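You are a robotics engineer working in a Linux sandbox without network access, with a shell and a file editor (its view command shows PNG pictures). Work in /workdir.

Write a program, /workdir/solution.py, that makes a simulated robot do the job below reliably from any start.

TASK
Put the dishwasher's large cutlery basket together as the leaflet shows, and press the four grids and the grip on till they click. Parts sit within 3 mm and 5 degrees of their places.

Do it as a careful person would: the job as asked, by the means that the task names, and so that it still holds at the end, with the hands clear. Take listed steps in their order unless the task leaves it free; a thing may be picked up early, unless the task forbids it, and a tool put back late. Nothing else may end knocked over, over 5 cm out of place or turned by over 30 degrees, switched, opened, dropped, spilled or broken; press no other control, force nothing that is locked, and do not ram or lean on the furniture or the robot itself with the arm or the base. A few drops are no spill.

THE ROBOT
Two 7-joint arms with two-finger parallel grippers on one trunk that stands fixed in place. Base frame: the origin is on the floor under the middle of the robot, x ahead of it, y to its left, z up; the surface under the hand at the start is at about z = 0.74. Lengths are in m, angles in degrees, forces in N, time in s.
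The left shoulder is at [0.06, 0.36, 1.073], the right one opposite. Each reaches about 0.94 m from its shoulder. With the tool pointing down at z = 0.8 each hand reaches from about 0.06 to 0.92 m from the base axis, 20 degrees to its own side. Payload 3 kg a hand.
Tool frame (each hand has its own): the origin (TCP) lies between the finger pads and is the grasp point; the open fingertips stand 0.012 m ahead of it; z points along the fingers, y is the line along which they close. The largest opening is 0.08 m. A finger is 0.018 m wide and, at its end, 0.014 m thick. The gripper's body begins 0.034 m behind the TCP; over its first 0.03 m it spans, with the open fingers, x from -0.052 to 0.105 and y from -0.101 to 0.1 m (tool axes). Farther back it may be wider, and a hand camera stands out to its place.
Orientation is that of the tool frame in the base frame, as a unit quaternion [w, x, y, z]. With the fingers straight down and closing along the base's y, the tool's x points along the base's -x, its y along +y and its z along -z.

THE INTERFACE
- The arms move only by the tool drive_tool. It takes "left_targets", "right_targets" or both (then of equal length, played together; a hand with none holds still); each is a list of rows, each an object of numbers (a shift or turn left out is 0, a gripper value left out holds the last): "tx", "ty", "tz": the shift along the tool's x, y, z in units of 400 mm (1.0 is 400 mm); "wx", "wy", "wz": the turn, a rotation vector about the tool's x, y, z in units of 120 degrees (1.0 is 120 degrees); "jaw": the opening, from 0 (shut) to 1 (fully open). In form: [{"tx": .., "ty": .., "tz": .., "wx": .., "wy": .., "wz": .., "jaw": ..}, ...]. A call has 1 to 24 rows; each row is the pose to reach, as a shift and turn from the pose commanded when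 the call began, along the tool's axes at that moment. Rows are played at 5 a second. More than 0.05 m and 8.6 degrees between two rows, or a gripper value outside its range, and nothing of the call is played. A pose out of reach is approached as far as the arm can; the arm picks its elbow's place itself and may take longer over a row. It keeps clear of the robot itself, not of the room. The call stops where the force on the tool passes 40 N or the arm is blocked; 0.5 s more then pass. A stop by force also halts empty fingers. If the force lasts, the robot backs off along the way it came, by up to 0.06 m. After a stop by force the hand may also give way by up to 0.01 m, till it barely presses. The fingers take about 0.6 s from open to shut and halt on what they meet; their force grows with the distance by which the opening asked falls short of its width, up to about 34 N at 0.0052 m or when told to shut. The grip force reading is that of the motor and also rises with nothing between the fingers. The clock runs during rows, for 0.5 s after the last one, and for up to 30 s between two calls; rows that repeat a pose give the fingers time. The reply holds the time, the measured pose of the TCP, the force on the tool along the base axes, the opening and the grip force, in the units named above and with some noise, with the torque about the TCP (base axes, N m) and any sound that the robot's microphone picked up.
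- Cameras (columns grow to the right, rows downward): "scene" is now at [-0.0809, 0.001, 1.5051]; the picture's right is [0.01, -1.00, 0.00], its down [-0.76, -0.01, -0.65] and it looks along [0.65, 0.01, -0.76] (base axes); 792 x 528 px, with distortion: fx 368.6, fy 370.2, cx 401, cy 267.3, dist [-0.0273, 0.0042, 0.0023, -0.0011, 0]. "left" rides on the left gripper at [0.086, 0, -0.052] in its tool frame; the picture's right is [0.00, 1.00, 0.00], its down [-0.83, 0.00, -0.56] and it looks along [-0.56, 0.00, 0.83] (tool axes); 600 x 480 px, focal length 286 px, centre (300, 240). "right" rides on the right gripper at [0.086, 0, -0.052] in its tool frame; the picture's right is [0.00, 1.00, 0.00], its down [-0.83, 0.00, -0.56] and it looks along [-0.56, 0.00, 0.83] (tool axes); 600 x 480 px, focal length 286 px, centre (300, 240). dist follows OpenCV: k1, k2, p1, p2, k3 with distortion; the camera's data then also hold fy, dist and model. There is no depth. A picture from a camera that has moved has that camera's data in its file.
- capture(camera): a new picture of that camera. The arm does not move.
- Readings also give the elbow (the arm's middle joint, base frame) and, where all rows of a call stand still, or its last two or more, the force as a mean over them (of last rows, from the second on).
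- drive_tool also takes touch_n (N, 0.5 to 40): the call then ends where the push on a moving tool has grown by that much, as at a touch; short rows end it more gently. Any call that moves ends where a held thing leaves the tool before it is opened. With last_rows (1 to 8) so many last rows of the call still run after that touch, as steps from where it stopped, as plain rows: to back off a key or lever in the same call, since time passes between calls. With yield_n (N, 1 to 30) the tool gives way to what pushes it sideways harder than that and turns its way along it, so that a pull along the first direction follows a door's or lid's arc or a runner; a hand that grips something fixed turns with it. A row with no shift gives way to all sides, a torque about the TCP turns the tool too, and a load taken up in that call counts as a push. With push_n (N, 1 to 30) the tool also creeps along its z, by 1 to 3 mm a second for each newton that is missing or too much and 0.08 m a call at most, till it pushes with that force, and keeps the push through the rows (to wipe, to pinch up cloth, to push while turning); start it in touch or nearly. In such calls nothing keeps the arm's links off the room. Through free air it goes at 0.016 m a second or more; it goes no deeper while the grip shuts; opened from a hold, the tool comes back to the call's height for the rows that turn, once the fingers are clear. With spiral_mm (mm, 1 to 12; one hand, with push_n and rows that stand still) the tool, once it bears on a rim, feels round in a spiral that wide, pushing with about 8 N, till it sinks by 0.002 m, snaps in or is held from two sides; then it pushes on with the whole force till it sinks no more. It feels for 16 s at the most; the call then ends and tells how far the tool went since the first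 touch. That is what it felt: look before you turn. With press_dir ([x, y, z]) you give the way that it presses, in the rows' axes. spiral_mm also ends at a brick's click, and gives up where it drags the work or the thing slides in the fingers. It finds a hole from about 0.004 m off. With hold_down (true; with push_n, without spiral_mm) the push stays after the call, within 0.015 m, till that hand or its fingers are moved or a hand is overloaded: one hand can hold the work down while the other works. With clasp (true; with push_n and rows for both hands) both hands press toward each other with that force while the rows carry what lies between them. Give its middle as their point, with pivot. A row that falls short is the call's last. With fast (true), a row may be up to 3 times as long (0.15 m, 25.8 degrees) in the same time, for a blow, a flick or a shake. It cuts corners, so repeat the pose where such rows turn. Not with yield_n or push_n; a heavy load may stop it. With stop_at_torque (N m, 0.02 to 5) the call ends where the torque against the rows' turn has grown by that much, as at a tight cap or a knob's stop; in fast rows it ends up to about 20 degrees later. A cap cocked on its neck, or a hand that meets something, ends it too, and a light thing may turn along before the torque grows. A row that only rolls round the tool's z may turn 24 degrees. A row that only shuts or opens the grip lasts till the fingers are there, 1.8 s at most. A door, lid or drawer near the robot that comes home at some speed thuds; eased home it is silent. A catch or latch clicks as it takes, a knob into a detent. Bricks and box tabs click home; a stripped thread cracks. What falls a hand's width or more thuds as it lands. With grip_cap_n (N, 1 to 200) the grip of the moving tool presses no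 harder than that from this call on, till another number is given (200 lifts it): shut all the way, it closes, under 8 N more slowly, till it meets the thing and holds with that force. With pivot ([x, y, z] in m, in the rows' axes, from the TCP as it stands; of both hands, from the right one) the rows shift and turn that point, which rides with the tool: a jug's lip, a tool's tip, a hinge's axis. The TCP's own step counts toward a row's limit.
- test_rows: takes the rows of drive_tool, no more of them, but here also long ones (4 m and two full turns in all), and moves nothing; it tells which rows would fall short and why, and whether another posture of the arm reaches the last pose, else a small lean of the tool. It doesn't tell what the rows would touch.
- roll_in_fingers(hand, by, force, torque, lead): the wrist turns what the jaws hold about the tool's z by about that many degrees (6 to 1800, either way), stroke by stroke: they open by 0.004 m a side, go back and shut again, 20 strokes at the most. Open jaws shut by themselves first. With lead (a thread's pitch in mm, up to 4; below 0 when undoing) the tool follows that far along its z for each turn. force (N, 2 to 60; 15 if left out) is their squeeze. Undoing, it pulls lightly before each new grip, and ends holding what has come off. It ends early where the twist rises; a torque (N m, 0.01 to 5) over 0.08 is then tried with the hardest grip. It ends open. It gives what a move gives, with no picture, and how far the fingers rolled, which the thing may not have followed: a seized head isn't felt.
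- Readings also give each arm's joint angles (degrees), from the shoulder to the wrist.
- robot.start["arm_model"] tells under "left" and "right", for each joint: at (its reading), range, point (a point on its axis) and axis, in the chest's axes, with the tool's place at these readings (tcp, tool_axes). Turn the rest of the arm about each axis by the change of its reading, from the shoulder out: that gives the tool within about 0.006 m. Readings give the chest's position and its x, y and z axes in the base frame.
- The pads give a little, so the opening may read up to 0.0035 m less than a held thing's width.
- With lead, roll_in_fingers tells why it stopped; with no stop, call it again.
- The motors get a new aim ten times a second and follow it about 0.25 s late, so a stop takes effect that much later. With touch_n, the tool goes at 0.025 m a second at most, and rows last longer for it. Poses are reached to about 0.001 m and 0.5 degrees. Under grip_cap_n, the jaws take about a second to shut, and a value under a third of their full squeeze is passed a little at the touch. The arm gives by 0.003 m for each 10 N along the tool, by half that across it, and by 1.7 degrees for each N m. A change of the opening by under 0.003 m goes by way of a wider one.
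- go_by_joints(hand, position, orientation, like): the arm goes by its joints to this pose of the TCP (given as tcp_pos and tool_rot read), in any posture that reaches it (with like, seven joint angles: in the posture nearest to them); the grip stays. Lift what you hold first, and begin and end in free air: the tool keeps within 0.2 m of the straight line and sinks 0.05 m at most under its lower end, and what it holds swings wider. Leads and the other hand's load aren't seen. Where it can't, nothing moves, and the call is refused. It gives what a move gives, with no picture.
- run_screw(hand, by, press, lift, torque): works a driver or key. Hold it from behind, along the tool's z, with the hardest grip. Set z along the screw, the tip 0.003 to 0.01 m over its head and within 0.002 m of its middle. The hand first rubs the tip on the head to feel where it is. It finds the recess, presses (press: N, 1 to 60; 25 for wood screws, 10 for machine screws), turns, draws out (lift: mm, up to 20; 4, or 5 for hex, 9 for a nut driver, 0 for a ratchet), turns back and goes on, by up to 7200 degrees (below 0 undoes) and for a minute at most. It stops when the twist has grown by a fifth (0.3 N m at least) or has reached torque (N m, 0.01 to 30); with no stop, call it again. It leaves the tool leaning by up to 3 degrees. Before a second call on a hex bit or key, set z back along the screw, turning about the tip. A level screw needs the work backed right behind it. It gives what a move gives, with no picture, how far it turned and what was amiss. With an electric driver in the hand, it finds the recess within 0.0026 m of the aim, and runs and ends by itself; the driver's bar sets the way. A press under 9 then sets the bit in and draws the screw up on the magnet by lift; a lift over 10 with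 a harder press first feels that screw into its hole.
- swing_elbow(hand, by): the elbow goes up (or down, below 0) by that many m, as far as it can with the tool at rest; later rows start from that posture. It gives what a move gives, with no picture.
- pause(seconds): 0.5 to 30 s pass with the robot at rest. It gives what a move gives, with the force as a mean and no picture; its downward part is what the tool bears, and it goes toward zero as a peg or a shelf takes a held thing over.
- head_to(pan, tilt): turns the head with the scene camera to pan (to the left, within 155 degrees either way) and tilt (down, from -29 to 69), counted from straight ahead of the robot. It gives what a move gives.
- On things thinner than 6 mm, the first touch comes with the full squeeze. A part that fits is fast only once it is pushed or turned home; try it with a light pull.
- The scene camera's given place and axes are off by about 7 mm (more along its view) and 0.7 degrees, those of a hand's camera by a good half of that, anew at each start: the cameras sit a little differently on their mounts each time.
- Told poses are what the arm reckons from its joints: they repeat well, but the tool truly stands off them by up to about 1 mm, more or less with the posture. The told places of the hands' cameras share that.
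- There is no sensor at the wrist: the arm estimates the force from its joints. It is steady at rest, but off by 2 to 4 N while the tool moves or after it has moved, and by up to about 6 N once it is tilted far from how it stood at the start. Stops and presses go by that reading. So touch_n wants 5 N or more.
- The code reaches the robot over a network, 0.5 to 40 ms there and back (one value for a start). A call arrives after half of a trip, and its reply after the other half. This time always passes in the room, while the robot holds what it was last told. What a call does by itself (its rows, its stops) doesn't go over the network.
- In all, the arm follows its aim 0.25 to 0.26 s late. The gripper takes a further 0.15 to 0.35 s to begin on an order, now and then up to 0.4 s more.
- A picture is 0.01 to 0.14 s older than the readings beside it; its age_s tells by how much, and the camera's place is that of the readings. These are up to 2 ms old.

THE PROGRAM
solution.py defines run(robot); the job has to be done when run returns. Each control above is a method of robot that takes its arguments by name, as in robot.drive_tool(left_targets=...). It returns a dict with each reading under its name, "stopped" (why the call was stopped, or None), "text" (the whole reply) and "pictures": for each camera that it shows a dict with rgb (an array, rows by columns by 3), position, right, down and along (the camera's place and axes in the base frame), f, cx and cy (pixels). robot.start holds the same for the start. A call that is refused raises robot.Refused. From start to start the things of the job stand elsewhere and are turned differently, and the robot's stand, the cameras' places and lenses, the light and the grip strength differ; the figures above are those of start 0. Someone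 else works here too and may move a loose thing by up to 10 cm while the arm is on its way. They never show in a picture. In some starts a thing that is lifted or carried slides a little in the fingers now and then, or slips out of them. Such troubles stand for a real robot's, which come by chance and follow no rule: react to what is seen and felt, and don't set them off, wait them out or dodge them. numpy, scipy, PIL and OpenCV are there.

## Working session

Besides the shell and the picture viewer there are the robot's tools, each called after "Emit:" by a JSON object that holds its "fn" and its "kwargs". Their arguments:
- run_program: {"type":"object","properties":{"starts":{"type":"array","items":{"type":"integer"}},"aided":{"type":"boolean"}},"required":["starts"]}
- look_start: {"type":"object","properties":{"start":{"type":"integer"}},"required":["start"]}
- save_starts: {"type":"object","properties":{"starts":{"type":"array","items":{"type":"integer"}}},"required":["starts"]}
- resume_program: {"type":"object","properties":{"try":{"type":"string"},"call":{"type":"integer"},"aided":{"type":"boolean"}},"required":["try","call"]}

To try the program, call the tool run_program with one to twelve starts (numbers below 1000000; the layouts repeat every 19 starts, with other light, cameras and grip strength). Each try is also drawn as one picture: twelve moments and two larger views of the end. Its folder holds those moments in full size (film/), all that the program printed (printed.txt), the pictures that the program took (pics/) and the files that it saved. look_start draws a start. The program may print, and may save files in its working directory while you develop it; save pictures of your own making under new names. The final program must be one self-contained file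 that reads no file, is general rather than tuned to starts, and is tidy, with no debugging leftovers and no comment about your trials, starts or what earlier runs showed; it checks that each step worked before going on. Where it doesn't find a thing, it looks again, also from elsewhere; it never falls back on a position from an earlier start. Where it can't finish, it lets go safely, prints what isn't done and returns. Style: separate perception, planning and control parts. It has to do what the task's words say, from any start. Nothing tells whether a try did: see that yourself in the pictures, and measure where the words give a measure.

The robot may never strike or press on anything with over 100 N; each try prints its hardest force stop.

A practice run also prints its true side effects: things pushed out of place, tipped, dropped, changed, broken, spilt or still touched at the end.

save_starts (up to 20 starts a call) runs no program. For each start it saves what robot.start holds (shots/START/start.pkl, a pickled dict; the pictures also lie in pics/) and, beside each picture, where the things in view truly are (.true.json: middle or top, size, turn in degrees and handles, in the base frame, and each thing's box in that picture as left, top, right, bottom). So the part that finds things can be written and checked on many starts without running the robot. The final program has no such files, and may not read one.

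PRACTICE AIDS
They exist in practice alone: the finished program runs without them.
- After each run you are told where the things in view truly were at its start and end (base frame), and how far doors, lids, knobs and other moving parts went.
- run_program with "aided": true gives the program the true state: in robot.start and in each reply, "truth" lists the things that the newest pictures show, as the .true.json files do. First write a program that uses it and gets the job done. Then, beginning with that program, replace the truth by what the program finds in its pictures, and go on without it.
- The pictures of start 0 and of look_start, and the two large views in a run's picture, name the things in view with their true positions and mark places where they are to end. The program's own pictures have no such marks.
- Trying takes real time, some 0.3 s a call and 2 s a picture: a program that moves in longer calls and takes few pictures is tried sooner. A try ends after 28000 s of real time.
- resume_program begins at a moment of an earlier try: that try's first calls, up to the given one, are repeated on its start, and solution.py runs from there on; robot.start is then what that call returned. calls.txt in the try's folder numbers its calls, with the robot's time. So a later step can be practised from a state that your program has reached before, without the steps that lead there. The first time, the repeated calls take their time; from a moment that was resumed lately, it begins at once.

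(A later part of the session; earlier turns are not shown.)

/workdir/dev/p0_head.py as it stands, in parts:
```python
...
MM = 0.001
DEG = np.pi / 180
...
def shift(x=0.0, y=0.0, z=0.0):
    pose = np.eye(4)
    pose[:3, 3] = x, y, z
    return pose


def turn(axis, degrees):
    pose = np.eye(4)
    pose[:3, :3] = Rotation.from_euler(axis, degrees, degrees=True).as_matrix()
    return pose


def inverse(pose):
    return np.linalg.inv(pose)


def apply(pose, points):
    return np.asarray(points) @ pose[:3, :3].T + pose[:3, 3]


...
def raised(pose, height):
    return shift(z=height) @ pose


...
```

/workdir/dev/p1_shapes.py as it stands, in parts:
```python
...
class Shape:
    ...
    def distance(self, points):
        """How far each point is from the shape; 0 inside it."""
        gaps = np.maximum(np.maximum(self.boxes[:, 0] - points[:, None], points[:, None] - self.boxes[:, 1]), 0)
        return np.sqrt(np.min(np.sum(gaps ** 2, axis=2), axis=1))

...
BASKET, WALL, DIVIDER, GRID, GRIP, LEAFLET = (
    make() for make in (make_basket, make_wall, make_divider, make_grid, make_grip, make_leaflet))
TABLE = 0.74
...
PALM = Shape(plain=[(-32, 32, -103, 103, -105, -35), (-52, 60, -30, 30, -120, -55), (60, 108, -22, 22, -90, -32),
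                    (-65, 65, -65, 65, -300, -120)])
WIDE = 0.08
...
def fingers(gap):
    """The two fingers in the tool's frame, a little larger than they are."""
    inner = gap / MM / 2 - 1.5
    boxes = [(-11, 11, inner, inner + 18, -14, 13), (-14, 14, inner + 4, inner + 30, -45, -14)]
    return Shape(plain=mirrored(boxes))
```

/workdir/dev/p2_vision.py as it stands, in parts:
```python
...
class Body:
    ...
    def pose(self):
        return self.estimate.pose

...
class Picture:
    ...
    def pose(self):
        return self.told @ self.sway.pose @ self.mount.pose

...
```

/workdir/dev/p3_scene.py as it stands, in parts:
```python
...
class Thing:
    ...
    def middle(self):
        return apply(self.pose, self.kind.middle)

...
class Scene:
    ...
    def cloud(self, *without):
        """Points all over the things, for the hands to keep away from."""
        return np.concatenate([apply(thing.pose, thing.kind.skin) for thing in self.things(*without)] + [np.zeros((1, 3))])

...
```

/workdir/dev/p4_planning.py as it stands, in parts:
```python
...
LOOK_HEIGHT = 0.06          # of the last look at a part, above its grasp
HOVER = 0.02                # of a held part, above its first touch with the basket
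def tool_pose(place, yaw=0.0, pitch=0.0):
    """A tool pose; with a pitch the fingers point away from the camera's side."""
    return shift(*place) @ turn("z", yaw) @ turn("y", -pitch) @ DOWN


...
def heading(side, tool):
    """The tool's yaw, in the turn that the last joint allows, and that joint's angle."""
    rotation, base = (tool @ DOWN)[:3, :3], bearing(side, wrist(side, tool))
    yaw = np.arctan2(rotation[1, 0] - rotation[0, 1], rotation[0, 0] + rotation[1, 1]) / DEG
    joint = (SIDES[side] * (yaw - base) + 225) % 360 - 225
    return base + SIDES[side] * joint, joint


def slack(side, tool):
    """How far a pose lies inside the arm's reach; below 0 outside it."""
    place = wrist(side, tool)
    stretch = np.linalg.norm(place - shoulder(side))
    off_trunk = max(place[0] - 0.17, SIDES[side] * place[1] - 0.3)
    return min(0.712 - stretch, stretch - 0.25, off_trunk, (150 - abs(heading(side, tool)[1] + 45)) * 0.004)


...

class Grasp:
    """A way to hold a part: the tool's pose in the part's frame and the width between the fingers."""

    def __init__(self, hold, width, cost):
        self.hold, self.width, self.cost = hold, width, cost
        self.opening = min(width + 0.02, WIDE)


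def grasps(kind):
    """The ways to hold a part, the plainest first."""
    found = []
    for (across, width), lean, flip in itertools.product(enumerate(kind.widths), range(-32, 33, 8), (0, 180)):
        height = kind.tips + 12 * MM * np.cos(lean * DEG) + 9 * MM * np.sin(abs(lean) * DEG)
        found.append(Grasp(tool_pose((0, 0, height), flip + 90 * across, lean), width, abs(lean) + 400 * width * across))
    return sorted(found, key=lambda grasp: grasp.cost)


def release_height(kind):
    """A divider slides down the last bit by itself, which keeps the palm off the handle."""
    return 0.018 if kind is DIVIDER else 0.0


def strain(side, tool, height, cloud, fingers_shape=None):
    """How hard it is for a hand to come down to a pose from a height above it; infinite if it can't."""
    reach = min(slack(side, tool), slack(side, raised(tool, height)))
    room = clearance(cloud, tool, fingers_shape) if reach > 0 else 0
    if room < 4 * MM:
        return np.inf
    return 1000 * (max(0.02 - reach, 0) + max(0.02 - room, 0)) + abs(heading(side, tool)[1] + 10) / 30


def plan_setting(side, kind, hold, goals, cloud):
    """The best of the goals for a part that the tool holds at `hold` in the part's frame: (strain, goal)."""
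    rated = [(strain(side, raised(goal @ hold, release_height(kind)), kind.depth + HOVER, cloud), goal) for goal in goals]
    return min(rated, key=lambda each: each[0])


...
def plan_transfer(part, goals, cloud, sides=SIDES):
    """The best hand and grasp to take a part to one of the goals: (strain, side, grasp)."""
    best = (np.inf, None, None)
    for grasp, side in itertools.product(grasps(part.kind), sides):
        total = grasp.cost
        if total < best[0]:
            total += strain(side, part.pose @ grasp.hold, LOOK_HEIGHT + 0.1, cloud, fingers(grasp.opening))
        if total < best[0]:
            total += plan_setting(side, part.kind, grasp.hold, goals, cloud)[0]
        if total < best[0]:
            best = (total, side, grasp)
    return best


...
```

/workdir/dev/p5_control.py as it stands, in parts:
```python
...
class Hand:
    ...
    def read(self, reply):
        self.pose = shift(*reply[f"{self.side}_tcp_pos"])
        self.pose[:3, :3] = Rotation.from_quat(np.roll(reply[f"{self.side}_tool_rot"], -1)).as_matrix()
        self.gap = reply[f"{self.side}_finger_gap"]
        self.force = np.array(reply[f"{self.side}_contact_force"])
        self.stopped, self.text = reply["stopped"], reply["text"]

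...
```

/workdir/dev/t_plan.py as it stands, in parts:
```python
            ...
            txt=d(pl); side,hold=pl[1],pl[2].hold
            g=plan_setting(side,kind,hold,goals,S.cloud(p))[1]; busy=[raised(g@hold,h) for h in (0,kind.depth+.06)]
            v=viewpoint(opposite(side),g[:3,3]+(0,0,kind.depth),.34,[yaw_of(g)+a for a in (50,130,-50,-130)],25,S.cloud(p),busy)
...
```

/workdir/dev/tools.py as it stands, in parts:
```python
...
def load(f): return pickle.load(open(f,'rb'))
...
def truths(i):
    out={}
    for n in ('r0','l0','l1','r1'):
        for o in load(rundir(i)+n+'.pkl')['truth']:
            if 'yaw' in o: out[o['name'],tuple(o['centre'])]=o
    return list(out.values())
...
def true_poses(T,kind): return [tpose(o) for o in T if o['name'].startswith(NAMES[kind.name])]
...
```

View /workdir/pics/a.png

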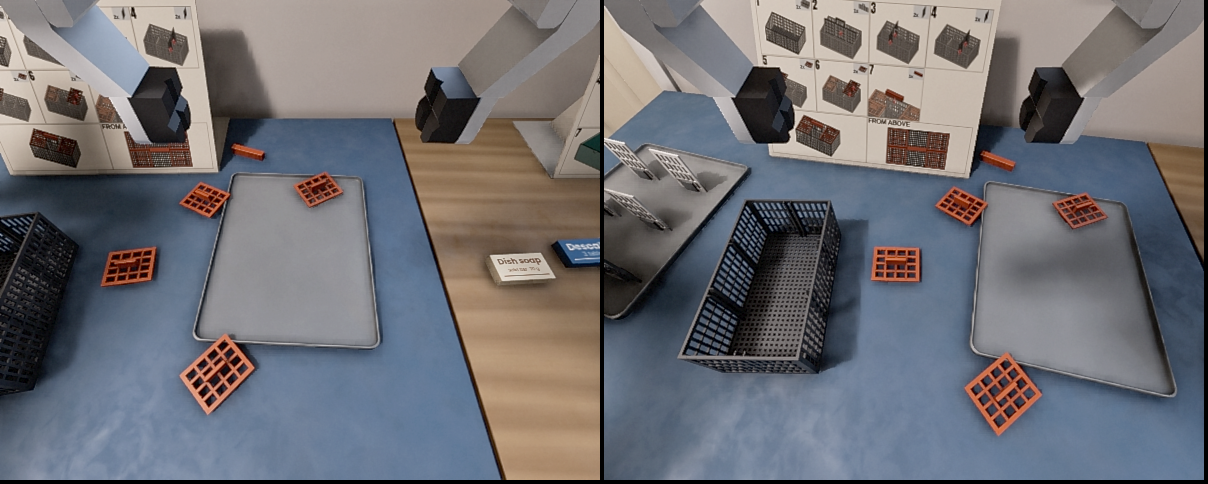

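```bash
cd /workdir/dev; cat > /tmp/q.py <<'E'
import sys; sys.path.insert(0,'/workdir/dev')
from tools import *
T=truths(1); S=Scene(); S.basket=Thing(BASKET,true_poses(T,BASKET)[0]); S.leaflet=Thing(LEAFLET,load('/workdir/dev/leaf/leaf1.pkl'))
p=Thing(GRIP,true_poses(T,GRIP)[0]); C=S.cloud(); print(S.leaflet.pose[:3,3],apply(S.leaflet.pose,[[.21,0,0],[-.21,0,0]]))
res=[]
for skew,roll,off,lean,flip in itertools.product(range(-50,51,10),range(-20,21,5),(0,.02,-.02),range(-40,41,4),(0,180)):
    h=GRIP.tips+12*MM*np.cos(lean*DEG)+9*MM*np.sin(abs(lean)*DEG)
    t=p.pose@shift(off)@turn('z',skew)@shift(z=.006+.02*abs(np.sin(roll*DEG)))@turn('x',roll)@shift(z=-.006)@tool_pose((0,0,h),flip,lean)
    s=slack('right',t)
    if s>-0.003:
        near=apply(inverse(t),C); r=min(PALM.distance(near).min(),fingers(.04).distance(near).min()); low=apply(t,PALM.corners)[:,2].min()-TABLE
        res.append((min(s+.005,r,low-.008),skew,roll,off,lean,flip,round(heading('right',t)[1]),s,r,low))
for roll in (0,5,10,15,20):
  for r in sorted([r for r in res if abs(r[2])==roll],reverse=True)[:4]: print(*r[1:7],np.array(r[7:])*1000)
E
python3 /tmp/q.py
```

```text
[0.82 0.02 0.75] [[ 0.83 -0.19  0.75]
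 [ 0.82  0.23  0.74]]
-30 0 0.02 16 180 -34 [ 4.41  6.13 19.51]
-20 0 0.02 16 180 -44 [-0.63 16.15 19.51]
-10 0 0.02 20 180 -55 [-1.   30.22 11.99]
-20 0 0.02 20 180 -45 [ 6.58 19.57 11.99]
-20 5 0.02 16 180 -44 [ 9.88 14.84 19.28]
-10 5 0.02 16 180 -55 [ 5.7  23.38 19.28]
-20 5 0.02 12 180 -43 [ 2.36 11.32 26.7 ]
-50 -5 0.02 -40 0 -191 [14.14  6.85 18.41]
-10 10 0.02 12 180 -54 [11.53 16.49 26.29]
0 10 0.02 12 180 -64 [ 9.3  22.74 26.29]
10 10 0.02 16 180 -76 [ 7.9  33.91 18.95]
0 10 0.02 16 180 -65 [13.35 27.9  18.95]
10 15 0.02 4 180 -72 [13.56 19.49 26.81]
20 15 0.02 4 180 -83 [13.39 17.79 26.81]
20 15 0.02 8 180 -84 [14.51 27.01 24.93]
10 15 0.02 8 180 -74 [16.66 24.1  24.93]
50 20 0.02 0 180 -114 [21.08 17.05 20.37]
40 20 0.02 0 180 -103 [24.09 21.   20.37]
30 20 0.02 0 180 -92 [25.32 20.08 20.37]
20 20 0.02 0 180 -81 [24.78 15.81 20.37]
```

```bash
cd /workdir/dev; python3 - <<'E'
s=open('p4_planning.py').read()
i=s.index('class Grasp:'); j=s.index('def strain(')
s=s[:i]+'''class Grasp:
    """A way to take a part, given by the tool's poses in the part's frame.

    The tool may close across the part, lean in the plane between its fingers, sit off the middle, or come
    rolled, in which case the part turns to the pads as they close.
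    """

    def __init__(self, kind, across=0, lean=0, flip=0, roll=0, offset=0.0):
        self.width = kind.widths[across]
        self.opening = min(self.width + 0.02, WIDE)
        height = kind.tips + 12 * MM * np.cos(lean * DEG) + 9 * MM * np.sin(abs(lean) * DEG) + abs(roll) * 0.35 * MM
        self.hold = tool_pose((offset, 0, height), flip + 90 * across, lean)
        self.approach = shift(z=kind.middle[2]) @ turn("x", roll) @ shift(z=-kind.middle[2]) @ self.hold
        self.cost = abs(lean) + 2 * abs(roll) + 800 * abs(offset) + 400 * self.width * across


@functools.lru_cache(maxsize=None)
def grasps(kind):
    """The ways to take a part, the plainest first."""
    ways = [(across, 0, 0.0) for across in range(len(kind.widths))]
    if kind is GRIP:
        ways += [(0, roll, offset) for roll in (0, 12, -12) for offset in (0, 0.02, -0.02) if roll or offset]
    found = [Grasp(kind, across, lean, flip, roll, offset)
             for across, roll, offset in ways for lean in (0, 8, -8, 14, -14, 20, -20, 28, -28) for flip in (0, 180)]
    return sorted(found, key=lambda grasp: grasp.cost)


'''+s[j:]
s=s.replace('''    """The best of the goals for a part that the tool holds at `hold` in the part's frame: (strain, goal)."""
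    rated = [(strain(side, raised(goal @ hold, release_height(kind)), kind.depth + HOVER, cloud), goal) for goal in goals]
    return min(rated, key=lambda each: each[0])
''','''    """The best of the goals for a part that the tool holds at `hold`: (strain, goal, height of the release).

    A divider slides down the last bit by itself, which keeps the palm off the handle.
    """
    heights = (0.018, 0.03, 0.042) if kind is DIVIDER else (0.0,)
    rated = [(strain(side, raised(goal @ hold, height), kind.depth + 0.06 - height, cloud) + 1500 * (height - heights[0]),
              goal, height) for goal in goals for height in heights]
    return min(rated, key=lambda each: each[0])
''')
s=s.replace("strain(side, part.pose @ grasp.hold, LOOK_HEIGHT","strain(side, part.pose @ grasp.approach, LOOK_HEIGHT")
open('p4_planning.py','w').write(s)
s=open('t_plan.py').read()
s=s.replace("g=plan_setting(side,kind,hold,goals,S.cloud(p))[1];","_,g,h=plan_setting(side,kind,hold,goals,S.cloud(p)); txt+='^%d'%(h*1000) if h>.02 else '';")
open('t_plan.py','w').write(s)
E
python3 t_plan.py 0 1 8 9 10 12 14
```

```text
0 1s l+0(2)[34 43] l+0(16)[34 46] l+0(16)[34 46] l+0(16)[34 46] l+0(16)[34 47] r+0(6)[33 43] r+0(6)[33 43] r+0(7)[33 43] rx+0(20)[33 43] r+0(3)[34 43]
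1 1s l+0(4)[34 39] l+0(14)[34 51] l+0(15)[34 41] l+0(15)[34 41] l+0(15)[34 41] l+0(6)[37 39] r+0(7)[38 28] r+0(10)[34 41] r+8(18)[34 41] r+8(66)[34 29]
8 1s l+0(11)[34 41] l+0(15)[34 38] l+0(15)[34 39] l+8(18)[34 39] l+20(50)^30[34 38] r+0(9)[34 49] r+0(12)[34 49] r+14(16)[34 39] rx+0(35)[34 49] l+0(2)[34 41]
9 0s l+0(3)[34 35] l+0(15)[34 46] l+0(15)[34 44] l+0(15)[34 46] l+0(15)[34 46] r+0(5)[34 46] l+0(5)[34 46] r+0(9)[34 46] r+14(34)[34 46] r+0(3)[34 46]
10 1s l+8(12)[34 43] l+20(50)^30[34 36] l+8(17)[34 46] l+8(26)[34 36] l+0(15)[34 46] r+8(18)[34 47] r+0(6)[34 47] l+0(5)[34 43] r+0(19)[34 47] r+8(11)[34 47]
12 1s l+0(4)[34 38] l+0(14)[33 41] l+0(15)[33 41] l+0(15)[33 41] l+0(31)[33 41] l+0(6)[34 48] relay:r+0(4) rx+20(38)[34 58] relay:r+20(33) lx+20(78)[34 38]
14 1s l+0(5)[33 53] l+0(14)[34 37] l+0(14)[34 36] l+0(14)[34 36] l+0(14)[34 36] l+0(20)[34 53] relay:r+0(3) r+0(5)[34 47] r+0(6)[34 47] l+0(4)[34 53]
```

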